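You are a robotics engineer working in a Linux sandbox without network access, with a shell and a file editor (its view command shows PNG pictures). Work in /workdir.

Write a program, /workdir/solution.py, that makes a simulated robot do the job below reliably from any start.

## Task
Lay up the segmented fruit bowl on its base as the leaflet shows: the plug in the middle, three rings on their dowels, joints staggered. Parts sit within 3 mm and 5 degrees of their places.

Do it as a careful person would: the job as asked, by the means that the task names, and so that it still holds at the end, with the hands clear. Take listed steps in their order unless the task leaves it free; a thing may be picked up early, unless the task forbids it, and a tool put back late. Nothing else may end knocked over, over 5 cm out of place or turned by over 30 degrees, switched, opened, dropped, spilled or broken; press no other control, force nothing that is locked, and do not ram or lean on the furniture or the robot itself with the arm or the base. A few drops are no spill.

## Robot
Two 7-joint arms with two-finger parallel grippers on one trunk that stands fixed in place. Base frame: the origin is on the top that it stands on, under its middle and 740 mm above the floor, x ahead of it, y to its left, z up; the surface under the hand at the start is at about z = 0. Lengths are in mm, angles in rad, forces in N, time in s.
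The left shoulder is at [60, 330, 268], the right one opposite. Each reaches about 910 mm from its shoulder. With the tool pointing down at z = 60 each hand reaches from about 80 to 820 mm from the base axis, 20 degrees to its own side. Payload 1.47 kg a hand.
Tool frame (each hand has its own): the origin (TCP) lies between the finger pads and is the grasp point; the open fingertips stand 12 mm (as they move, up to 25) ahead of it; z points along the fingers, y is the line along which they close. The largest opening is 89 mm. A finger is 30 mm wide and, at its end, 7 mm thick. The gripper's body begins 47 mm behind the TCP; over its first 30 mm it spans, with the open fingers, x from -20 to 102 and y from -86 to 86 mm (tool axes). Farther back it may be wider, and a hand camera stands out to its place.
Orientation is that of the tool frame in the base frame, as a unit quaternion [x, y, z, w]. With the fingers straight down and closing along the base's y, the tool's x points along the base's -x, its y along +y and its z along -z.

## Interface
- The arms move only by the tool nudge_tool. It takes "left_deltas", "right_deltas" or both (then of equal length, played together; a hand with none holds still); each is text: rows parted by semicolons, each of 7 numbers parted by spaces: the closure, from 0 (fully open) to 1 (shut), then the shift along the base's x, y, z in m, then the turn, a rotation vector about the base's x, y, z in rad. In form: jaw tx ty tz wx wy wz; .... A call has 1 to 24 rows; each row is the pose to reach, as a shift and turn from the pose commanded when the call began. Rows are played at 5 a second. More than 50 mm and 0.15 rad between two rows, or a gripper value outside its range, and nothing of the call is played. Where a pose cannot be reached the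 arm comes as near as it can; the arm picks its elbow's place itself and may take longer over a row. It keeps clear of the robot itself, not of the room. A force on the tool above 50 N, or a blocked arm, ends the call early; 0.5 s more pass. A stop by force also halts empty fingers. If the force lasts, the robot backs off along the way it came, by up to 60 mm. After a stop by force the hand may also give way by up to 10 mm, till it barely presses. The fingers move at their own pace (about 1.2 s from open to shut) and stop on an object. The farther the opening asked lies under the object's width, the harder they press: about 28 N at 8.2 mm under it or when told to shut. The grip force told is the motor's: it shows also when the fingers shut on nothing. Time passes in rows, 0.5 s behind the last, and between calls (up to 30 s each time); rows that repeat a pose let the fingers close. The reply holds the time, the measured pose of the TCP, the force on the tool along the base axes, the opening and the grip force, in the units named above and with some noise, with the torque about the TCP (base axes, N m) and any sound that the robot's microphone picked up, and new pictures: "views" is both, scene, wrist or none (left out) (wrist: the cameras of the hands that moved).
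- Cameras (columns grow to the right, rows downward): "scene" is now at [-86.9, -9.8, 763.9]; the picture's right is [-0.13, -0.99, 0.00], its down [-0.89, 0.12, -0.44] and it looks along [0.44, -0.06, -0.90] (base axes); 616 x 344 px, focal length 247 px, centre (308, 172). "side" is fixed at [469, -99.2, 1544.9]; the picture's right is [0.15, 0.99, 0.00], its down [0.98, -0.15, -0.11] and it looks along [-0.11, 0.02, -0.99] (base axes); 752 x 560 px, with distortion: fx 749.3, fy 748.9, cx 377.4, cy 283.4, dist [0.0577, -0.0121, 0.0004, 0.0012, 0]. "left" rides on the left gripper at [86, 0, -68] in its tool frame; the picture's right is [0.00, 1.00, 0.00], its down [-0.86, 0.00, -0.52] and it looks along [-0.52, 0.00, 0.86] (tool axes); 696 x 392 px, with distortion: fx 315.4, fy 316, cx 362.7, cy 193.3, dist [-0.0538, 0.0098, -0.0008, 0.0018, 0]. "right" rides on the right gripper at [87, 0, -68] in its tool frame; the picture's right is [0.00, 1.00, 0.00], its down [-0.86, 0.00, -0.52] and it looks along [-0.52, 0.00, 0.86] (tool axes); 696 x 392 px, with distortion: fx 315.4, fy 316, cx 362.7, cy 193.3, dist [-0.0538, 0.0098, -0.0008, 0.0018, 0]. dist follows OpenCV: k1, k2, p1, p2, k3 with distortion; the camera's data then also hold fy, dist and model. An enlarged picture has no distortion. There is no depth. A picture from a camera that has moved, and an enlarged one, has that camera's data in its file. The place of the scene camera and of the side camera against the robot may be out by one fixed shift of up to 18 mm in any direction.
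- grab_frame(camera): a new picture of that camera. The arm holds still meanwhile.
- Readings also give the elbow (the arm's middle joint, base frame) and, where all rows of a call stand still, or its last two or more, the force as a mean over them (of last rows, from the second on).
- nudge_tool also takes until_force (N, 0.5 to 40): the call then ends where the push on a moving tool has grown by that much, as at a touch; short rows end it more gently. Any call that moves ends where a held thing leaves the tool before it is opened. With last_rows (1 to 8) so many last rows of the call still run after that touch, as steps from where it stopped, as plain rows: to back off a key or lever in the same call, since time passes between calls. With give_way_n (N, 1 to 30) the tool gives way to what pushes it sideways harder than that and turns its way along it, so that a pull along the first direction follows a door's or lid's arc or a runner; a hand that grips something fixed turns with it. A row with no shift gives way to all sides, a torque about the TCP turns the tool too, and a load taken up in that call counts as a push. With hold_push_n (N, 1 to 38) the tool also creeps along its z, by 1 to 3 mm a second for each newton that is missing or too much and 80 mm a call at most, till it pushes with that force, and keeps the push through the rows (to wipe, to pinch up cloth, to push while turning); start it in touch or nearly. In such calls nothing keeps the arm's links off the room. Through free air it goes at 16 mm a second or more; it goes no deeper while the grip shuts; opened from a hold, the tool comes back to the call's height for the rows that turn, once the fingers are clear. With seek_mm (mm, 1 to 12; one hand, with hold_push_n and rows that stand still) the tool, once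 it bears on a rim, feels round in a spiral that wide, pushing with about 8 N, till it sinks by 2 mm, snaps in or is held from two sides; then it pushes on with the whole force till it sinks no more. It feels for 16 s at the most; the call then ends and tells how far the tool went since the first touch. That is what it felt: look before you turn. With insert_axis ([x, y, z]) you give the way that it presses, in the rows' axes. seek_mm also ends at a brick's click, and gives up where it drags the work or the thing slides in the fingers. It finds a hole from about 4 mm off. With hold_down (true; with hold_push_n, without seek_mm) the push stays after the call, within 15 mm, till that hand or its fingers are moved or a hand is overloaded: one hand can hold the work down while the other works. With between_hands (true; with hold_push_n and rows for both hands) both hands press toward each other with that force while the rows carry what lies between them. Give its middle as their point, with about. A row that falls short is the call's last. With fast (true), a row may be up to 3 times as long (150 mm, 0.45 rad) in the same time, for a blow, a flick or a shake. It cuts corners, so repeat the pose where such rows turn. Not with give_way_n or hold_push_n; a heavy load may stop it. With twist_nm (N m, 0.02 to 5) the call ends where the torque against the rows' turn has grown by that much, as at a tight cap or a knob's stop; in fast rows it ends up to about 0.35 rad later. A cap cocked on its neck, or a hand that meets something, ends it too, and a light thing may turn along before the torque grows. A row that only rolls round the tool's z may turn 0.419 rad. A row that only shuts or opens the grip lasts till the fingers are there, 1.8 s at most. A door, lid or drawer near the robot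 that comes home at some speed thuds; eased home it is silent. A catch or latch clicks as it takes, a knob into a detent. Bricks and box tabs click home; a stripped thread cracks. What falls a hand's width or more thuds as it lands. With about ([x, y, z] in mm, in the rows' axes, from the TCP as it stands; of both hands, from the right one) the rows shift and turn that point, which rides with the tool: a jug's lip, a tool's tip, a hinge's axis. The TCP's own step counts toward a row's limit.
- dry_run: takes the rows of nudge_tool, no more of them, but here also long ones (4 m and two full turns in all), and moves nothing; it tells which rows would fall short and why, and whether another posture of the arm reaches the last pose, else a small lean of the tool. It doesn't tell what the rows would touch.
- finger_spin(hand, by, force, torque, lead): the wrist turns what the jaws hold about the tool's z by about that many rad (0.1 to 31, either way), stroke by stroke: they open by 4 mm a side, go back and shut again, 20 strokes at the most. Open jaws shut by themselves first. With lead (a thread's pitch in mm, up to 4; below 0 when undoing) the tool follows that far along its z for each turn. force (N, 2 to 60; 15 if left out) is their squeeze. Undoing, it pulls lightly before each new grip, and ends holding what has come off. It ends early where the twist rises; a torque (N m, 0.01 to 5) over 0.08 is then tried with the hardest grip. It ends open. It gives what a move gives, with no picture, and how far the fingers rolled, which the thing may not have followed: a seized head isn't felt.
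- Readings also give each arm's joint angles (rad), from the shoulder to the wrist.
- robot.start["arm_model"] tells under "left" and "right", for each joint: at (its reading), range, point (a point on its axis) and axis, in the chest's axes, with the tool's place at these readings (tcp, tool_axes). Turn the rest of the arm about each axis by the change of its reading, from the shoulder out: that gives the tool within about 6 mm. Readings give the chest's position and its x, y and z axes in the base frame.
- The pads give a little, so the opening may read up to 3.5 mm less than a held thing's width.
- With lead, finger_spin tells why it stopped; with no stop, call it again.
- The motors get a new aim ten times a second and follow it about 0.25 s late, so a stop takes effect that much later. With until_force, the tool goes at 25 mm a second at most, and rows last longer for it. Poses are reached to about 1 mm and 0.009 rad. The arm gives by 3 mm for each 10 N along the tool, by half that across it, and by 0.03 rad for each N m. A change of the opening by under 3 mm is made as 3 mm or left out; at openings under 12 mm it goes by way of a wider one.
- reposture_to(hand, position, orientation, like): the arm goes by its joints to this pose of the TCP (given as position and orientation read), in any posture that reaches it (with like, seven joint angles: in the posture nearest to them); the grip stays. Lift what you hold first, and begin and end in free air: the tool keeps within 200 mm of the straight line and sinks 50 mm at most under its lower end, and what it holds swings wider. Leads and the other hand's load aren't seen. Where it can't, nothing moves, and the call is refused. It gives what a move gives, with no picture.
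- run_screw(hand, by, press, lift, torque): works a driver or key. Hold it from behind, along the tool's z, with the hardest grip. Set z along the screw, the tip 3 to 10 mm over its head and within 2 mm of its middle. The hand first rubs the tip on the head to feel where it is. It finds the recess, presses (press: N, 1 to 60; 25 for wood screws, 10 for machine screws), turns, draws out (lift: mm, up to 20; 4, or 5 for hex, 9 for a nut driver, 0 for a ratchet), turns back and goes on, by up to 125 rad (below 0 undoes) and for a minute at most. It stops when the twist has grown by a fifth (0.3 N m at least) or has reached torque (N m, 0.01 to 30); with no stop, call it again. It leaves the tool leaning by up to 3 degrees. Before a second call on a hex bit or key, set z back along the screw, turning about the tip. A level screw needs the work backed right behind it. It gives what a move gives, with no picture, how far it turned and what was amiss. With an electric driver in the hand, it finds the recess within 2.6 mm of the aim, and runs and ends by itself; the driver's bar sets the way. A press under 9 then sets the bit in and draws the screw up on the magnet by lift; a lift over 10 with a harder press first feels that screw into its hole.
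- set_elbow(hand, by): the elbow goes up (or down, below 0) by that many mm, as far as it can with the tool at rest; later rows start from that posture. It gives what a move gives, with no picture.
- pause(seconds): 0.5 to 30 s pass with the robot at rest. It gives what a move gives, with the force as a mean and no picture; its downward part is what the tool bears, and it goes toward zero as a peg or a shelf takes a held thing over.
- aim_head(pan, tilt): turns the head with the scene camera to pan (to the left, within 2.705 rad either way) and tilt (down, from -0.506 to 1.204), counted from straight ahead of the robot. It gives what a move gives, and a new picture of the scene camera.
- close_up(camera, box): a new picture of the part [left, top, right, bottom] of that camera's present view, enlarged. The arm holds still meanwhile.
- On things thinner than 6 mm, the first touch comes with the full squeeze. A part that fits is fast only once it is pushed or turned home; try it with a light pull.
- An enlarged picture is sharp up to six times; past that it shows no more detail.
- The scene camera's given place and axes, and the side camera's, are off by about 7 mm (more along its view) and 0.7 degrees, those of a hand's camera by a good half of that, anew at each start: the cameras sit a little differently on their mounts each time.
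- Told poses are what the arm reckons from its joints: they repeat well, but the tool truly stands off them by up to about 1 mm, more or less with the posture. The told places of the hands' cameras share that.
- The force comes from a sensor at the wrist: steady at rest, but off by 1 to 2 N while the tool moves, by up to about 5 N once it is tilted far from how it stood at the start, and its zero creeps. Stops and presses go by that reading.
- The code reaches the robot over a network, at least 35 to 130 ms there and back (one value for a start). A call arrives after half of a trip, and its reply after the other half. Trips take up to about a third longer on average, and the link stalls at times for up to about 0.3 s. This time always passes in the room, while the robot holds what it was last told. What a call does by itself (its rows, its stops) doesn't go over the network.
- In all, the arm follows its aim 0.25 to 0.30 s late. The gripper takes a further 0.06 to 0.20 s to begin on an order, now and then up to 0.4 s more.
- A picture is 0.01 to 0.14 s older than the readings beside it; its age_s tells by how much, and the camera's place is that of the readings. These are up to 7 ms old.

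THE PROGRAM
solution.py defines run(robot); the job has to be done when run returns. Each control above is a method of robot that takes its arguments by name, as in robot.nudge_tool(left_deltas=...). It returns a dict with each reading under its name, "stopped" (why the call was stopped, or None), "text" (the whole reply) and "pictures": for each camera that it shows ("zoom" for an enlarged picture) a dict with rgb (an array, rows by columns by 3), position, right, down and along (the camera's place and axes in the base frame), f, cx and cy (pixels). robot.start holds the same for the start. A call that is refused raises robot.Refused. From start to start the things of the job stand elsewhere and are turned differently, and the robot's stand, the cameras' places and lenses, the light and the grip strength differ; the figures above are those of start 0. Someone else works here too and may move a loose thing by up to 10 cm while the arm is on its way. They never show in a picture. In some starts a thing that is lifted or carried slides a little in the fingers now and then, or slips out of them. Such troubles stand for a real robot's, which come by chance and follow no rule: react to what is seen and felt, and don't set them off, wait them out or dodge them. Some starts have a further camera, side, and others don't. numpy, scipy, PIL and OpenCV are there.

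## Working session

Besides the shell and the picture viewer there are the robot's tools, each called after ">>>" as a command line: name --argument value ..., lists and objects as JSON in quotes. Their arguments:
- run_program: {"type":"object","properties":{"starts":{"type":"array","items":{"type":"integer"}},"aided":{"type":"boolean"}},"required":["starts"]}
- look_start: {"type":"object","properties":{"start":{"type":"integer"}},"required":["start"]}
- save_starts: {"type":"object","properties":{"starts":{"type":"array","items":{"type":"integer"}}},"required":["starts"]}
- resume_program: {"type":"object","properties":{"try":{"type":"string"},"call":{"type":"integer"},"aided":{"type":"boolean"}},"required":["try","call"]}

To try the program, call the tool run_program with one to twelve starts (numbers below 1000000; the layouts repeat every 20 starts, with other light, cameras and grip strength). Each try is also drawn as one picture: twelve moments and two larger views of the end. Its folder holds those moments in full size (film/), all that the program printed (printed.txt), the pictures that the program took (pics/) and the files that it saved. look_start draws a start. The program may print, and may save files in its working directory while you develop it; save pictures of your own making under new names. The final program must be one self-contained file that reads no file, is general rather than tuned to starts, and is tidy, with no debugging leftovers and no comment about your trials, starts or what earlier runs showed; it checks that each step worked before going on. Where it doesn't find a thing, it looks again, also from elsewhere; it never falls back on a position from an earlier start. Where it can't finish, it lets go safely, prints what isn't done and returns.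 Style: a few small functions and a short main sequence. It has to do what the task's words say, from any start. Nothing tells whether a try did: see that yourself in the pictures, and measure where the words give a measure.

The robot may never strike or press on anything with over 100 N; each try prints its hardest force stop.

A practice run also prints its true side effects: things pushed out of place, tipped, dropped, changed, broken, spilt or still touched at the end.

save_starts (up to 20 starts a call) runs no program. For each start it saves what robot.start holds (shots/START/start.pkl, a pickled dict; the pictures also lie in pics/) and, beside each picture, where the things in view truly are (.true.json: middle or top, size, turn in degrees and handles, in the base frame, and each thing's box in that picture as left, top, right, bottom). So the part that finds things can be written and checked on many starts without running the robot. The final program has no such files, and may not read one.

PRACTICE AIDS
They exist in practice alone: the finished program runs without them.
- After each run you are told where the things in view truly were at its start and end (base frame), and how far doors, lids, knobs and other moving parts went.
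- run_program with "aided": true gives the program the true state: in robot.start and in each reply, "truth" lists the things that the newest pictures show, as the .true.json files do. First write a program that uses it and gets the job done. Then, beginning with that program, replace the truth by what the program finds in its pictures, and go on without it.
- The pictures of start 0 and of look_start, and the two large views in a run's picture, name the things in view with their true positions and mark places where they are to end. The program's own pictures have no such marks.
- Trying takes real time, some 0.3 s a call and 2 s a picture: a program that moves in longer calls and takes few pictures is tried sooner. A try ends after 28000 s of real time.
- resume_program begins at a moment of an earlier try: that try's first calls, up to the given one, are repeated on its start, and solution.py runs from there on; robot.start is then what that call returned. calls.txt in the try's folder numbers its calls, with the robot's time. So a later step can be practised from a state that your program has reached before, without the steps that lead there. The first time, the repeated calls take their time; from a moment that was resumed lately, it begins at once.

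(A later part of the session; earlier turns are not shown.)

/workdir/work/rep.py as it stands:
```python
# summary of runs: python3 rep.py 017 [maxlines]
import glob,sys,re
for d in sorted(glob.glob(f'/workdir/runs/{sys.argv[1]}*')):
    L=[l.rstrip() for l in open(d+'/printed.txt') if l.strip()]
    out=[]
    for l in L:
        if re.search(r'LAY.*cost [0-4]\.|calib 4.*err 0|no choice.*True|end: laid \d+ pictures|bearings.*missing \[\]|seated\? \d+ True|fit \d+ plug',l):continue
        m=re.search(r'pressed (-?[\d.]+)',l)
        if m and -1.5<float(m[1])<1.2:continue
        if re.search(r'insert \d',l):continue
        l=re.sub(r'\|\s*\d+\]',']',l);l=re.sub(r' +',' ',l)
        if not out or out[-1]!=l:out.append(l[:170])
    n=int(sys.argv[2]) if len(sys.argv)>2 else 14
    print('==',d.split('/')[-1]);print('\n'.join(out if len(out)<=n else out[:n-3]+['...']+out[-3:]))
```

>>> run_program --starts '[0,1,2,3,4,5,8,9,11,12]'

```text
start 0: the program ran to its end; ended at 203 s after 122 calls; force stops 0; side effects: none; picture: runs/017_start0/film.png
truly, at the start (base frame, mm): yew plug middle [212.0, -213.0, 13.0], turned -13.0 degrees; small birch segment middle [213.0, 23.0, 16.0], turned -59.0 degrees; small birch segment middle [272.0, 319.0, 16.0], turned -22.0 degrees; small birch segment middle [211.0, -404.0, 16.0], turned 179.0 degrees; small birch segment middle [552.0, -357.0, 16.0], turned 79.0 degrees; medium walnut segment middle [204.0, 180.0, 16.0], turned -117.0 degrees; medium walnut segment middle [449.0, -62.0, 16.0], turned 172.0 degrees; medium walnut segment middle [426.0, -226.0, 16.0], turned 120.0 degrees; medium walnut segment middle [558.0, -482.0, 16.0], turned 168.0 degrees; large birch segment middle [587.0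, 196.0, 10.0], turned -110.0 degrees; large birch segment middle [493.0, 383.0, 10.0], turned -88.0 degrees; large birch segment middle [52.0, -179.0, 10.0], turned 23.0 degrees; large birch segment middle [397.0, -442.0, 10.0], turned 177.0 degrees; bowl leaflet middle [629.0, -93.0, 133.0], turned -90.0 degrees
truly, at the end (base frame, mm): yew plug middle [347.0, -94.0, 60.0], turned -19.0 degrees; small birch segment middle [213.0, 23.0, 16.0], turned -59.0 degrees; small birch segment middle [272.0, 319.0, 16.0], turned -22.0 degrees; small birch segment middle [211.0, -404.0, 16.0], turned 179.0 degrees; small birch segment middle [552.0, -357.0, 16.0], turned 79.0 degrees; medium walnut segment middle [204.0, 180.0, 16.0], turned -117.0 degrees; medium walnut segment middle [389.0, 156.0, 16.0], turned -90.0 degrees; medium walnut segment middle [308.0, -302.0, 16.0], turned 180.0 degrees; medium walnut segment middle [558.0, -482.0, 16.0], turned 168.0 degrees; large birch segment middle [587.0, 196.0, 10.0], turned -110.0 degrees; large birch segment middle [493.0, 383.0, 10.0], turned -88.0 degrees; large birch segment middle [52.0, -179.0, 10.0], turned 23.0 degrees; large birch segment middle [397.0, -442.0, 10.0], turned 177.0 degrees; rack leaflet middle [322.0, 641.0, 133.0], turned 180.0 degrees
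                                                                                                                                                                                                                                                                                                                                                                                                                                                                                                                                                                                                                                                                                                                                                                                                                                                                                                                                                                                                                                                                                                                                                                                                                                                                                                                                                                                                                                                                                                                                                                                                                                                                                                                                                                                                                                                                                                                                                                                                                                                                                                                                                                                                                                                                                                                                                                                                                                                                                                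                                                                
[ 203| 232] end: laid 1 picks 4 []

start 1: the program ran to its end; ended at 120 s after 68 calls; force stops 0; side effects: none; picture: runs/017_start1/film.png
truly, at the start (base frame, mm): yew plug middle [249.0, -18.0, 13.0], turned 73.0 degrees; small birch segment middle [97.0, 31.0, 16.0], turned -15.0 degrees; small birch segment middle [396.0, 213.0, 16.0], turned -10.0 degrees; small birch segment middle [271.0, -488.0, 16.0], turned 93.0 degrees; small birch segment middle [362.0, -383.0, 16.0], turned -129.0 degrees; medium walnut segment middle [296.0, 203.0, 16.0], turned 1.0 degrees; medium walnut segment middle [447.0, 15.0, 16.0], turned -8.0 degrees; medium walnut segment middle [168.0, -170.0, 16.0], turned 137.0 degrees; medium walnut segment middle [430.0, -556.0, 16.0], turned -116.0 degrees; large birch segment middle [334.0, -20.0, 10.0], turned 19.0 degrees; large birch segment middle [585.0, 175.0, 10.0], turned -119.0 degrees; large birch segment middle [206.0, -392.0, 10.0], turned 106.0 degrees; large birch segment middle [188.0, -686.0, 10.0], turned -20.0 degrees; bowl leaflet middle [609.0, -243.0, 133.0], turned -86.0 degrees
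truly, at the end (base frame, mm): yew plug middle [352.0, -194.0, 60.0], turned 76.0 degrees; small birch segment middle [97.0, 31.0, 16.0], turned -15.0 degrees; small birch segment middle [396.0, 213.0, 16.0], turned -10.0 degrees; small birch segment middle [271.0, -488.0, 16.0], turned 93.0 degrees; small birch segment middle [362.0, -383.0, 16.0], turned -129.0 degrees; medium walnut segment middle [296.0, 203.0, 16.0], turned 1.0 degrees; medium walnut segment middle [447.0, 15.0, 16.0], turned -8.0 degrees; medium walnut segment middle [168.0, -170.0, 16.0], turned 137.0 degrees; medium walnut segment middle [430.0, -556.0, 16.0], turned -116.0 degrees; large birch segment middle [334.0, -20.0, 10.0], turned 19.0 degrees; large birch segment middle [585.0, 175.0, 10.0], turned -119.0 degrees; large birch segment middle [206.0, -392.0, 10.0], turned 106.0 degrees; large birch segment middle [188.0, -686.0, 10.0], turned -20.0 degrees; bowl leaflet middle [609.0, -243.0, 133.0], turned -86.0 degrees; rack leaflet middle [322.0, 541.0, 133.0], turned 180.0 degrees
                                                                                                                                                                                                                                                                                                                                                                                                                                                                                                                                                                                                                                                                                                                                                                                                                                                                                                                                                                                                                                                                                                                                                                                                                                                                                                                                                                 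                                                                                                                                                                                                                                                                                                                                                                                                                                                                                                                                                                                                                                                                                                                                                                                                                                                                                                                                                                                                                                                                                                                                                                                               
[ 120| 168] end: laid 1 picks 2 []

start 2: the program ran to its end; ended at 561 s after 370 calls; force stops 0; side effects: none; picture: runs/017_start2/film.png
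truly, at the start (base frame, mm): yew plug middle [159.0, 149.0, 13.0], turned 7.0 degrees; small birch segment middle [260.0, 295.0, 16.0], turned 10.0 degrees; small birch segment middle [396.0, 452.0, 16.0], turned -2.0 degrees; small birch segment middle [174.0, -202.0, 16.0], turned -129.0 degrees; small birch segment middle [584.0, -183.0, 16.0], turned 101.0 degrees; medium walnut segment middle [190.0, 496.0, 16.0], turned 127.0 degrees; medium walnut segment middle [386.0, 267.0, 16.0], turned -65.0 degrees; medium walnut segment middle [384.0, -32.0, 16.0], turned -33.0 degrees; medium walnut segment middle [534.0, -278.0, 16.0], turned 83.0 degrees; large birch segment middle [607.0, 425.0, 10.0], turned -166.0 degrees; large birch segment middle [493.0, 431.0, 10.0], turned -2.0 degrees; large birch segment middle [145.0, 5.0, 10.0], turned 12.0 degrees; large birch segment middle [367.0, -289.0, 10.0], turned 1.0 degrees; bowl leaflet middle [622.0, 93.0, 133.0], turned -89.0 degrees
truly, at the end (base frame, mm): yew plug middle [350.0, 108.0, 56.0], turned 165.0 degrees; small birch segment middle [406.0, 107.0, 68.0], turned 0.0 degrees; small birch segment middle [294.0, 107.0, 68.0], turned -180.0 degrees; small birch segment middle [350.0, 51.0, 68.0], turned -90.0 degrees; small birch segment middle [350.0, 163.0, 68.0], turned 90.0 degrees; medium walnut segment middle [399.0, 58.0, 88.0], turned -45.0 degrees; medium walnut segment middle [301.0, 155.0, 88.0], turned 135.0 degrees; medium walnut segment middle [399.0, 156.0, 88.0], turned 46.0 degrees; medium walnut segment middle [301.0, 58.0, 88.0], turned -134.0 degrees; large birch segment middle [350.0, 187.0, 102.0], turned 90.0 degrees; large birch segment middle [269.0, 107.0, 102.0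], turned -180.0 degrees; large birch segment middle [431.0, 107.0, 102.0], turned 0.0 degrees; large birch segment middle [351.0, 27.0, 102.0], turned -90.0 degrees; rack leaflet middle [322.0, 841.0, 133.0], turned 180.0 degrees
                                                                                                                                                                                                                                                                                                                                                                                                                                                                                                                                                                                                                                                                                                                                                                                                                                                                                                                                                                                                                                                                                                                                                                                                                                                                                                                                                                                                                                                                                                                                                                                                                                                                                                                                                                                                                                                                                                                                                                                                                                                                                                                                                                                                                                                         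                                                                                                                                                                                                                                                                                                     
[ 561| 612] end: laid 13 picks 13 []

start 3: the program ran to its end; ended at 773 s after 502 calls; force stops 0; side effects: none; picture: runs/017_start3/film.png
truly, at the start (base frame, mm): yew plug middle [289.0, -21.0, 13.0], turned 29.0 degrees; small birch segment middle [167.0, 58.0, 16.0], turned 58.0 degrees; small birch segment middle [328.0, 238.0, 16.0], turned 37.0 degrees; small birch segment middle [122.0, -188.0, 16.0], turned -137.0 degrees; small birch segment middle [457.0, -183.0, 16.0], turned -6.0 degrees; medium walnut segment middle [114.0, 208.0, 16.0], turned -128.0 degrees; medium walnut segment middle [365.0, 67.0, 16.0], turned 177.0 degrees; medium walnut segment middle [282.0, -241.0, 16.0], turned -21.0 degrees; medium walnut segment middle [455.0, -418.0, 16.0], turned 33.0 degrees; large birch segment middle [444.0, -2.0, 10.0], turned -1.0 degrees; large birch segment middle [493.0, 354.0, 10.0], turned -95.0 degrees; large birch segment middle [72.0, -442.0, 10.0], turned 105.0 degrees; large birch segment middle [273.0, -496.0, 10.0], turned -22.0 degrees; bowl leaflet middle [629.0, -87.0, 133.0], turned -91.0 degrees
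truly, at the end (base frame, mm): yew plug middle [351.0, -93.0, 56.0], turned 149.0 degrees; small birch segment middle [406.0, -93.0, 68.0], turned 0.0 degrees; small birch segment middle [294.0, -93.0, 68.0], turned 180.0 degrees; small birch segment middle [350.0, -37.0, 68.0], turned 90.0 degrees; small birch segment middle [350.0, -149.0, 68.0], turned -90.0 degrees; medium walnut segment middle [398.0, -142.0, 88.0], turned -45.0 degrees; medium walnut segment middle [398.0, -44.0, 88.0], turned 45.0 degrees; medium walnut segment middle [300.0, -44.0, 88.0], turned 135.0 degrees; medium walnut segment middle [300.0, -142.0, 88.0], turned -135.0 degrees; large birch segment middle [349.0, -13.0, 102.0], turned 90.0 degrees; large birch segment middle [268.0, -93.0, 102.0], turned 180.0 degrees; large birch segment middle [349.0, -174.0, 102.0], turned -90.0 degrees; large birch segment middle [430.0, -93.0, 102.0], turned 0.0 degrees; rack leaflet middle [322.0, 641.0, 133.0], turned 180.0 degrees
                                                                                                                                                                                                                                                                                                                                                                                                                                                                                                                                                                                                                                                                                                                                                                                                                                                                                                                                                                                                                                                                                                                                                                                                                                                                                                                                                                                                                                  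                                                                                                                                                                                                                                                                                                                                                                                                                                                                                                                                                                                                                                                                                                                                                                                                                                                                                                                                                                                                                                                                                                                            
[ 773| 849] end: laid 13 picks 19 []

start 4: the program ran to its end; ended at 729 s after 465 calls; force stops 0; side effects: none; picture: runs/017_start4/film.png
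truly, at the start (base frame, mm): yew plug middle [193.0, 127.0, 13.0], turned -116.0 degrees; small birch segment middle [69.0, 194.0, 16.0], turned 121.0 degrees; small birch segment middle [332.0, 359.0, 16.0], turned -13.0 degrees; small birch segment middle [201.0, -327.0, 16.0], turned 21.0 degrees; small birch segment middle [420.0, -10.0, 16.0], turned 14.0 degrees; medium walnut segment middle [181.0, 450.0, 16.0], turned 70.0 degrees; medium walnut segment middle [421.0, 196.0, 16.0], turned 12.0 degrees; medium walnut segment middle [86.0, -149.0, 16.0], turned 115.0 degrees; medium walnut segment middle [525.0, -319.0, 16.0], turned -91.0 degrees; large birch segment middle [310.0, 197.0, 10.0], turned -15.0 degrees; large birch segment middle [480.0, 403.0, 10.0], turned 135.0 degrees; large birch segment middle [243.0, -97.0, 10.0], turned -177.0 degrees; large birch segment middle [316.0, -345.0, 10.0], turned -7.0 degrees; bowl leaflet middle [577.0, 47.0, 133.0], turned -91.0 degrees
truly, at the end (base frame, mm): yew plug middle [300.0, 57.0, 56.0], turned -36.0 degrees; small birch segment middle [300.0, 113.0, 68.0], turned 90.0 degrees; small birch segment middle [244.0, 57.0, 68.0], turned 180.0 degrees; small birch segment middle [300.0, 1.0, 68.0], turned -90.0 degrees; small birch segment middle [356.0, 57.0, 68.0], turned 0.0 degrees; medium walnut segment middle [350.0, 8.0, 88.0], turned -45.0 degrees; medium walnut segment middle [252.0, 106.0, 88.0], turned 135.0 degrees; medium walnut segment middle [252.0, 8.0, 88.0], turned -135.0 degrees; medium walnut segment middle [349.0, 106.0, 88.0], turned 44.0 degrees; large birch segment middle [382.0, 57.0, 102.0], turned 0.0 degrees; large birch segment middle [220.0, 57.0, 102.0], turned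 180.0 degrees; large birch segment middle [301.0, 138.0, 102.0], turned 90.0 degrees; large birch segment middle [301.0, -23.0, 102.0], turned -90.0 degrees
                                                                                                                                                                                                                                                                                                                                                                                                                                                                                                                                                                                                                                                                                                                                                                                                                                                                                                                                                                                                                                                                                                                                                                                                                                                                                                                                                                                                                                                                                                                                                                                                                                                                                                                                                                                                                                                                                                                                                                                                                                                                                                                                                                                                                                                                                                                                  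                                                                                                                                                                                                                            
[ 729| 806] end: laid 13 picks 19 []

start 5: the program ran to its end; ended at 473 s after 290 calls; force stops 0; side effects: none; picture: runs/017_start5/film.png
truly, at the start (base frame, mm): yew plug middle [175.0, 150.0, 13.0], turned 171.0 degrees; small birch segment middle [279.0, 242.0, 16.0], turned 161.0 degrees; small birch segment middle [351.0, 449.0, 16.0], turned 26.0 degrees; small birch segment middle [93.0, -189.0, 16.0], turned 54.0 degrees; small birch segment middle [386.0, -86.0, 16.0], turned -2.0 degrees; medium walnut segment middle [214.0, 441.0, 16.0], turned 140.0 degrees; medium walnut segment middle [440.0, 251.0, 16.0], turned -176.0 degrees; medium walnut segment middle [307.0, -28.0, 16.0], turned 8.0 degrees; medium walnut segment middle [596.0, -234.0, 16.0], turned 166.0 degrees; large birch segment middle [362.0, 287.0, 10.0], turned -1.0 degrees; large birch segment middle [482.0, 447.0, 10.0], turned 169.0 degrees; large birch segment middle [162.0, 33.0, 10.0], turned -139.0 degrees; large birch segment middle [350.0, -309.0, 10.0], turned -18.0 degrees; bowl leaflet middle [619.0, 136.0, 133.0], turned -90.0 degrees
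truly, at the end (base frame, mm): yew plug middle [350.0, 107.0, 54.0], turned -22.0 degrees; small birch segment middle [350.0, 51.0, 68.0], turned -90.0 degrees; small birch segment middle [294.0, 107.0, 68.0], turned 180.0 degrees; small birch segment middle [141.0, -221.0, 24.0], turned 120.0 degrees; small birch segment middle [448.0, -104.0, 19.0], turned 161.0 degrees; medium walnut segment middle [214.0, 441.0, 16.0], turned 140.0 degrees; medium walnut segment middle [440.0, 251.0, 16.0], turned -176.0 degrees; medium walnut segment middle [307.0, -28.0, 16.0], turned 8.0 degrees; medium walnut segment middle [596.0, -234.0, 16.0], turned 166.0 degrees; large birch segment middle [362.0, 287.0, 10.0], turned -1.0 degrees; large birch segment middle [482.0, 447.0, 10.0], turned 169.0 degrees; large birch segment middle [162.0, 33.0, 10.0], turned -139.0 degrees; large birch segment middle [350.0, -309.0, 10.0], turned -18.0 degrees; rack leaflet middle [322.0, 841.0, 133.0], turned 180.0 degrees
                                                                                                                                                                                                                                                                                                                                                                                                                                                                                                                                                                                                                                                                                                                                                                                                                                                                                                                                                                                                                                                                                                                                                                                                                                                                                                                                                                                                                                   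                                                                                                                                                                                                                                                                                                                                                                                                                                                                                                                                                                                                                                                                                                                                                                                                                                                                                                                                                                                                                                                                                                                             
[ 473| 502] end: laid 3 picks 6 []

start 8: the program ran to its end; ended at 683 s after 451 calls; force stops 0; side effects: none; picture: runs/017_start8/film.png
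truly, at the start (base frame, mm): yew plug middle [364.0, 203.0, 13.0], turned -142.0 degrees; small birch segment middle [218.0, 408.0, 16.0], turned -107.0 degrees; small birch segment middle [152.0, 228.0, 16.0], turned -103.0 degrees; small birch segment middle [134.0, -201.0, 16.0], turned 82.0 degrees; small birch segment middle [152.0, -20.0, 16.0], turned -71.0 degrees; medium walnut segment middle [271.0, 574.0, 16.0], turned -6.0 degrees; medium walnut segment middle [482.0, 333.0, 16.0], turned -10.0 degrees; medium walnut segment middle [555.0, -260.0, 16.0], turned 40.0 degrees; medium walnut segment middle [446.0, -258.0, 16.0], turned 0.0 degrees; large birch segment middle [367.0, 322.0, 10.0], turned -6.0 degrees; large birch segment middle [480.0, 581.0, 10.0], turned 37.0 degrees; large birch segment middle [428.0, -65.0, 10.0], turned -108.0 degrees; large birch segment middle [370.0, -272.0, 10.0], turned 4.0 degrees; bowl leaflet middle [633.0, 90.0, 133.0], turned -90.0 degrees
truly, at the end (base frame, mm): yew plug middle [350.0, 107.0, 55.0], turned 18.0 degrees; small birch segment middle [406.0, 107.0, 68.0], turned 0.0 degrees; small birch segment middle [351.0, 51.0, 68.0], turned -90.0 degrees; small birch segment middle [350.0, 162.0, 68.0], turned 90.0 degrees; small birch segment middle [294.0, 107.0, 68.0], turned -180.0 degrees; medium walnut segment middle [302.0, 58.0, 88.0], turned -135.0 degrees; medium walnut segment middle [301.0, 155.0, 88.0], turned 135.0 degrees; medium walnut segment middle [400.0, 58.0, 88.0], turned -45.0 degrees; medium walnut segment middle [399.0, 155.0, 88.0], turned 46.0 degrees; large birch segment middle [269.0, 107.0, 102.0], turned 180.0 degrees; large birch segment middle [350.0, 187.0, 102.0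], turned 90.0 degrees; large birch segment middle [432.0, 107.0, 102.0], turned 0.0 degrees; large birch segment middle [351.0, 26.0, 102.0], turned -89.0 degrees; rack leaflet middle [322.0, 841.0, 133.0], turned 180.0 degrees
                                                                                                                                                                                                                                                                                                                                                                                                                                                                                                                                                                                                                                                                                                                                                                                                                                                                                                                                                                                                                                                                                                                                                                                                                                                                                                                                                                                                                                                                                                                                                                                                                                                                                                                                                                                                                                                                                                                                                                                                                                                                                                                                                                                                                                                           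                                                                                                                                                                                                                                                                                                   
[ 683| 765] end: laid 13 picks 17 []

start 9: the program ran to its end; ended at 671 s after 435 calls; force stops 0; side effects: none; picture: runs/017_start9/film.png
truly, at the start (base frame, mm): yew plug middle [168.0, 97.0, 13.0], turned -1.0 degrees; small birch segment middle [463.0, 73.0, 16.0], turned -10.0 degrees; small birch segment middle [296.0, 414.0, 16.0], turned 18.0 degrees; small birch segment middle [215.0, -307.0, 16.0], turned 86.0 degrees; small birch segment middle [476.0, -189.0, 16.0], turned 11.0 degrees; medium walnut segment middle [280.0, 228.0, 16.0], turned -179.0 degrees; medium walnut segment middle [60.0, 192.0, 16.0], turned -173.0 degrees; medium walnut segment middle [322.0, -118.0, 16.0], turned 100.0 degrees; medium walnut segment middle [426.0, -347.0, 16.0], turned -100.0 degrees; large birch segment middle [362.0, 212.0, 10.0], turned 0.0 degrees; large birch segment middle [457.0, 252.0, 10.0], turned -7.0 degrees; large birch segment middle [134.0, -154.0, 10.0], turned 139.0 degrees; large birch segment middle [351.0, -486.0, 10.0], turned -168.0 degrees; bowl leaflet middle [629.0, 7.0, 133.0], turned -90.0 degrees
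truly, at the end (base frame, mm): yew plug middle [350.0, 7.0, 58.0], turned 119.0 degrees; small birch segment middle [350.0, 63.0, 68.0], turned 91.0 degrees; small birch segment middle [294.0, 7.0, 68.0], turned -180.0 degrees; small birch segment middle [350.0, -49.0, 68.0], turned -89.0 degrees; small birch segment middle [406.0, 7.0, 68.0], turned 0.0 degrees; medium walnut segment middle [301.0, -42.0, 88.0], turned -134.0 degrees; medium walnut segment middle [399.0, -41.0, 88.0], turned -45.0 degrees; medium walnut segment middle [301.0, 56.0, 88.0], turned 136.0 degrees; medium walnut segment middle [398.0, 56.0, 88.0], turned 45.0 degrees; large birch segment middle [350.0, -73.0, 102.0], turned -90.0 degrees; large birch segment middle [269.0, 6.0, 102.0], turned -180.0 degrees; large birch segment middle [431.0, 7.0, 102.0], turned 1.0 degrees; large birch segment middle [349.0, 88.0, 102.0], turned 91.0 degrees; rack leaflet middle [322.0, 741.0, 133.0], turned 180.0 degrees
                                                                                                                                                                                                                                                                                                                                                                                                                                                                                                                                                                                                                                                                                                                                                                                                                                                                                                                                                                                                                                                                                                                                                                                                                                                                                                                                                                                                                                                  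                                                                                                                                                                                                                                                                                                                                                                                                                                                                                                                                                                                                                                                                                                                                                                                                                                                                                                                                                                                                                                                                                                            
[ 671| 771] end: laid 13 picks 18 []

start 11: the program ran to its end; ended at 660 s after 436 calls; force stops 0; side effects: none; picture: runs/017_start11/film.png
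truly, at the start (base frame, mm): yew plug middle [445.0, 220.0, 13.0], turned 135.0 degrees; small birch segment middle [201.0, 217.0, 16.0], turned -39.0 degrees; small birch segment middle [469.0, 507.0, 16.0], turned -27.0 degrees; small birch segment middle [273.0, -347.0, 16.0], turned -168.0 degrees; small birch segment middle [448.0, -147.0, 16.0], turned 18.0 degrees; medium walnut segment middle [175.0, 587.0, 16.0], turned -49.0 degrees; medium walnut segment middle [355.0, 295.0, 16.0], turned 8.0 degrees; medium walnut segment middle [327.0, 14.0, 16.0], turned -88.0 degrees; medium walnut segment middle [128.0, -183.0, 16.0], turned 21.0 degrees; large birch segment middle [195.0, 400.0, 10.0], turned 179.0 degrees; large birch segment middle [454.0, 338.0, 10.0], turned 175.0 degrees; large birch segment middle [154.0, 59.0, 10.0], turned -55.0 degrees; large birch segment middle [332.0, -123.0, 10.0], turned 11.0 degrees; bowl leaflet middle [621.0, 154.0, 133.0], turned -89.0 degrees
truly, at the end (base frame, mm): yew plug middle [350.0, 107.0, 56.0], turned 136.0 degrees; small birch segment middle [350.0, 51.0, 68.0], turned -90.0 degrees; small birch segment middle [294.0, 107.0, 68.0], turned -179.0 degrees; small birch segment middle [350.0, 163.0, 68.0], turned 90.0 degrees; small birch segment middle [406.0, 107.0, 68.0], turned 1.0 degrees; medium walnut segment middle [399.0, 59.0, 88.0], turned -45.0 degrees; medium walnut segment middle [300.0, 156.0, 88.0], turned 136.0 degrees; medium walnut segment middle [301.0, 58.0, 88.0], turned -134.0 degrees; medium walnut segment middle [398.0, 157.0, 88.0], turned 45.0 degrees; large birch segment middle [351.0, 26.0, 102.0], turned -90.0 degrees; large birch segment middle [269.0, 107.0, 102.0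], turned -180.0 degrees; large birch segment middle [349.0, 188.0, 102.0], turned 91.0 degrees; large birch segment middle [430.0, 108.0, 102.0], turned 1.0 degrees; rack leaflet middle [322.0, 841.0, 133.0], turned 180.0 degrees; bowl leaflet middle [621.0, 154.0, 133.0], turned -89.0 degrees
                                                                                                                                                                                                                                                                                                                                                                                                                                                                                                                                                                                                                                                                                                                                                                                                                                                                                                                                                                                                                                                                                                                                                                                                                                                                                                                                                                                                                                                                                                                                                                                                                                                                                                                                                                                                                                                                                                                                                                                                                                                                                                                                                                                        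                                                                                                                                                                                                                                                                                                                                                                      
[ 660| 770] end: laid 13 picks 16 []

start 12: the program ran to its end; ended at 895 s after 524 calls; force stops 0; side effects: none; picture: runs/017_start12/film.png
truly, at the start (base frame, mm): yew plug middle [204.0, -130.0, 13.0], turned -122.0 degrees; small birch segment middle [33.0, -147.0, 16.0], turned 159.0 degrees; small birch segment middle [278.0, 238.0, 16.0], turned 15.0 degrees; small birch segment middle [182.0, -490.0, 16.0], turned 151.0 degrees; small birch segment middle [389.0, -352.0, 16.0], turned 15.0 degrees; medium walnut segment middle [83.0, 197.0, 16.0], turned -85.0 degrees; medium walnut segment middle [390.0, -25.0, 16.0], turned -18.0 degrees; medium walnut segment middle [303.0, -333.0, 16.0], turned -5.0 degrees; medium walnut segment middle [472.0, -603.0, 16.0], turned 55.0 degrees; large birch segment middle [238.0, 75.0, 10.0], turned 144.0 degrees; large birch segment middle [461.0, 212.0, 10.0], turned 67.0 degrees; large birch segment middle [175.0, -315.0, 10.0], turned -4.0 degrees; large birch segment middle [298.0, -506.0, 10.0], turned -4.0 degrees; bowl leaflet middle [558.0, -251.0, 133.0], turned -92.0 degrees
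truly, at the end (base frame, mm): yew plug middle [300.0, -143.0, 55.0], turned -81.0 degrees; small birch segment middle [33.0, -147.0, 16.0], turned 159.0 degrees; small birch segment middle [278.0, 238.0, 16.0], turned 15.0 degrees; small birch segment middle [182.0, -490.0, 16.0], turned 151.0 degrees; small birch segment middle [389.0, -352.0, 16.0], turned 15.0 degrees; medium walnut segment middle [83.0, 197.0, 16.0], turned -85.0 degrees; medium walnut segment middle [390.0, -25.0, 16.0], turned -18.0 degrees; medium walnut segment middle [303.0, -333.0, 16.0], turned -5.0 degrees; medium walnut segment middle [472.0, -603.0, 16.0], turned 55.0 degrees; large birch segment middle [238.0, 75.0, 10.0], turned 144.0 degrees; large birch segment middle [461.0, 212.0, 10.0], turned 67.0 degrees; large birch segment middle [175.0, -315.0, 10.0], turned -4.0 degrees; large birch segment middle [298.0, -506.0, 10.0], turned -4.0 degrees; bowl leaflet middle [558.0, -251.0, 133.0], turned -92.0 degrees
                                                                                                                                                                                                                                                                                                                                                                                                                                                                                                                                                                                                                                                                                                                                                                                                                                                                                                                                                                                                                                                                                                                                                                                                                                                                                                                                                                                                                                     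                                                                                                                                                                                                                                                                                                                                                                                                                                                                                                                                                                                                                                                                                                                                                                                                                                                                                                                                                                                                                                                                                                                          
[ 895| 806] end: laid 1 picks 52 []
```

```bash
cd /workdir/work && python3 rep.py 017
```

```text
== 017_start0
[ 66] FETCH medium [ 419. -217.] right phi 0 lean 0 w 38 open 52 pull 0 cost 0.0 1.4s
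[ 78] between 16 True 0.57 [ 0.6 0.2 -0. ]
[ 98] FETCH medium [441. -60.] right phi -24 lean 0 w 38 open 52 pull 15 cost 3.0 1.2s
a medium part is not where it was
[ 115] FETCH medium [439. -61.] right phi -24 lean 0 w 38 open 52 pull 15 cost 3.0 2.9s
[ 163] between 22 True 0.64 [ 0.2 -0.1 -0. ]
[ 201] pressed 8.4
Not done: a plug part does not go all the way down
[ 203] end: laid 1 picks 4 []
== 017_start1
[ 64] between 11 False 0.21 [0. 0. 0.]
a plug part is not where it was
[ 80] between 14 True 0.57 [ 0.1 -0. -0. ]
[ 117] pressed 5.9
Not done: a plug part does not go all the way down
[ 120] end: laid 1 picks 2 []
== 017_start11
[ 83] FETCH medium [326. 7.] left phi -23 lean 0 w 8 open 22 pull 15 cost 10.7 1.5s
[ 129] between 20 True 0.55 [ 0.8 -0.2 -0. ]
[ 172] between 26 False 0.03 [0. 0. 0.]
[ 173] note 27 11 missing ['small']
a small part is not where it was
[ 232] fit 37 base [ 0.2 -2.1 -0.7 0.5 -0. 0.1] 0.58 419
[ 235] fit 38 base [ 0.8 -1.5 -0.2 0.3 0. 0.1] 0.53 315
[ 238] fit 39 base [ 0.8 -1.7 -0.3 0.3 0. 0.1] 0.55 305
[ 275] held 43 small [ 0.4 -0.5 -0.5 3.4 0.3 -0.4] 0.68 149
[ 429] held 67 medium [-1.1 -0.5 -4.6 1.8 -0.3 -0.1] 0.83 200
[ 523] between 84 True 0.57 [ 0.1 -0.5 -0. ]
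...
[ 612] REFUSED left [272.2 393.8 150. -89.9 30.2 -0.1] [ -3. -7. -6. 28. 0. 13. -23.] [ 8. -9. -5. 29. -9. 15. 23.] then off by 1
[ 645] held 99 large [-0.7 0.2 -6. 1.6 0.1 0. ] 0.99 160
[ 660] end: laid 13 picks 16 []
== 017_start12
[ 74] FETCH large [ 185. -317.] right phi 13 lean 45 w 33 open 47 pull 0 cost 7.5 4.1s
a large part is not where it was
[ 102] between 16 True 0.63 [ 0.5 0.1 -0. ]
[ 133] pressed -1.6
[ 136] FETCH large [ 186. -316.] right phi 13 lean 45 w 33 open 47 pull 0 cost 7.0 3.7s
[ 144] dry run refuses right [ 184.9 -295.1 31.5 -69.9 45. -0. ]
the robot is in its own way
[ 151] FETCH large [ 185. -316.] right phi 13 lean 45 w 33 open 47 pull 0 cost 7.4 1.1s
[ 160] dry run refuses right [ 185. -295. 31.5 -70. 45. -0. ]
the robot is in its own way
[ 167] FETCH large [ 185. -316.] right phi 13 lean 45 w 33 open 47 pull 0 cost 7.4 1.6s
...
the robot is in its own way
Not done: the small parts could not be laid
[ 895] end: laid 1 picks 52 []
== 017_start2
[ 85] between 14 True 0.55 [ 0.1 -0.1 -0. ]
[ 144] held 21 small [-0.7 0.5 -2.8 2. 0. 0.1] 0.92 202
[ 548] held 87 large [ 0.1 -1.1 -5. 0.8 0.1 -0.2] 0.97 154
[ 561] end: laid 13 picks 13 []
== 017_start3
[ 74] FETCH large [453. -1.] right phi 0 lean 0 w 33 open 47 pull 15 cost 1.0 3.8s
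[ 122] between 18 False 0.00 [0. 0. 0.]
a plug part is not where it was
[ 152] FETCH plug [289. -22.] right phi 140 lean 15 w 30 open 44 pull 15 cost 3.8 0.8s
[ 198] between 26 True 0.51 [ 0.7 0.4 -0. ]
[ 260] fit 34 base [ 0.1 -0.4 -0.3 0.2 0. -0.1] 0.61 285
[ 264] fit 35 base [ 0.2 -0.2 -0.4 0.2 -0. -0.1] 0.61 271
[ 339] FETCH small [ 117. -193.] right phi -11 lean 30 w 38 open 52 pull 0 cost 3.0 2.0s
[ 521] FETCH medium [111. 203.] left phi 21 lean 30 w 38 open 52 pull 0 cost 4.0 1.0s
[ 534] between 76 True 0.65 [-0.2 0.4 -0. ]
[ 551] REFUSED left [ 222.2 186. 150. -123.1 30. -0.1] [ 15. -5. -6. 27. 0. 13. -25.] [14. -6. -2. 28. -6. 13. 25.] then off by 1
[ 704] FETCH large [ 69. -432.] right phi -42 lean 30 w 33 open 47 pull 0 cost 6.1 0.9s
[ 773] end: laid 13 picks 19 []
== 017_start4
[ 55] FETCH large [322. 193.] left phi 0 lean 0 w 33 open 47 pull 15 cost 2.0 3.4s
[ 102] between 13 False 0.49 [0. 0. 0.]
a plug part was not gripped
[ 121] between 16 False 0.43 [0. 0. 0.]
a plug part was not gripped
[ 141] between 19 True 0.61 [ 0.1 -0. -0. ]
[ 175] seated? 23 False 0.50
[ 200] fit 27 base [ 0.5 0.7 -0.4 0.1 -0. -0.1] 0.63 278
[ 204] fit 28 base [ 0.9 0.7 -0.4 0.1 -0. -0.2] 0.59 271
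[ 243] FETCH small [ 208. -325.] right phi 13 lean 30 w 38 open 52 pull 0 cost 5.0 2.0s
[ 274] REFUSED right [ 358.6 -196.4 150. 113.3 29.9 -0.2] [ 1. -6. -2. 28. 2. 13. -25.] [ 4. -3. 3. 26. -5. 10. 22.] then off by 1
[ 318] FETCH small [ 67. 199.] right phi -52 lean 55 w 38 open 52 pull 0 cost 8.3 2.5s
[ 515] FETCH medium [184. 457.] left phi -9 lean 30 w 38 open 52 pull 0 cost 3.0 1.6s
[ 729] end: laid 13 picks 19 []
== 017_start5
[ 71] between 12 True 0.59 [ 0.6 0.3 -0. ]
[ 89] insert None [351. 106. 56.] [ 4.5 0.3 2.9 0.1 0.6 -0.2] [-2.5 1.3 0.6] w 29.6
[ 91] held 16 plug [-2.5 -0.1 2.8 -0.2 1.8 0. ] 0.92 74
[ 110] pressed -2.5
[ 110] seated? 19 False 0.50
[ 132] LOST [390.6 -87.2 149.6 -91.7 0.1 0.2] 0.0 after 2.0 s (129.5, array([390.9, -87.8, 73. ]))
a small part slipped out of the right hand
[ 133] note 22 11 missing ['small']
[ 138] note 23 11 missing ['small']
[ 143] note 24 11 missing ['small']
[ 146] note 25 11 missing ['small']
...
[ 469] note 79 8 missing ['small']
Not done: no small part was found within reach
[ 473] end: laid 3 picks 6 []
== 017_start8
[ 106] between 18 False 0.00 [0. 0. 0.]
a plug part was not gripped
[ 121] between 21 True 0.64 [-0.1 0.2 -0. ]
[ 139] insert None [350. 107. 56.] [-0.1 0.8 6.9 -1.4 -0.3 0.8] [-0.4 0.2 0.4] w 29.5
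[ 176] between 30 True 0.64 [ 0.1 -0.6 -0. ]
[ 193] fit 33 base [-0.5 -1.2 0.3 -0.4 -0. 0.1] 0.63 249
[ 238] FETCH small [ 133. -194.] left phi -11 lean 30 w 38 open 52 pull 0 cost 3.0 1.2s
[ 309] FETCH small [150. 223.] left phi 11 lean 30 w 38 open 52 pull 0 cost 3.0 1.3s
[ 500] between 76 False 0.05 [0. 0. 0.]
a medium part is not where it was
[ 683] end: laid 13 picks 17 []
== 017_start9
[ 80] FETCH medium [ 321. -111.] right phi 12 lean 0 w 38 open 52 pull 0 cost 1.4 1.5s
a medium part is not where it was
[ 113] between 18 True 0.62 [ 0.5 0.6 -0. ]
[ 204] fit 33 base [-0.4 1.1 -0.1 0.3 0.1 -0.1] 0.62 324
[ 247] FETCH small [ 215. -302.] right phi -30 lean 15 w 38 open 52 pull 0 cost 3.5 1.3s
[ 387] between 62 True 0.62 [-0.1 0.2 -0. ]
[ 408] FETCH medium [ 54. 193.] left phi 29 lean 15 w 38 open 52 pull 0 cost 5.8 2.0s
[ 425] between 68 True 0.64 [ 0.1 0.1 -0. ]
[ 581] fit 90 small [ 1.5 0.9 -1. 0.6 0.1 -0.1] 0.64 564
[ 585] fit 91 small [ 0.9 0.3 -0.4 0.9 0.2 -0.1] 0.62 436
[ 591] FETCH large [ 338. -489.] right phi -34 lean 0 w 33 open 47 pull 0 cost 2.8 0.4s
...
[ 603] FETCH large [ 338. -477.] right phi -34 lean 0 w 33 open 47 pull 0 cost 2.8 0.4s
[ 614] between 95 True 0.61 [ 0. -0.2 -0. ]
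[ 671] end: laid 13 picks 18 []
```

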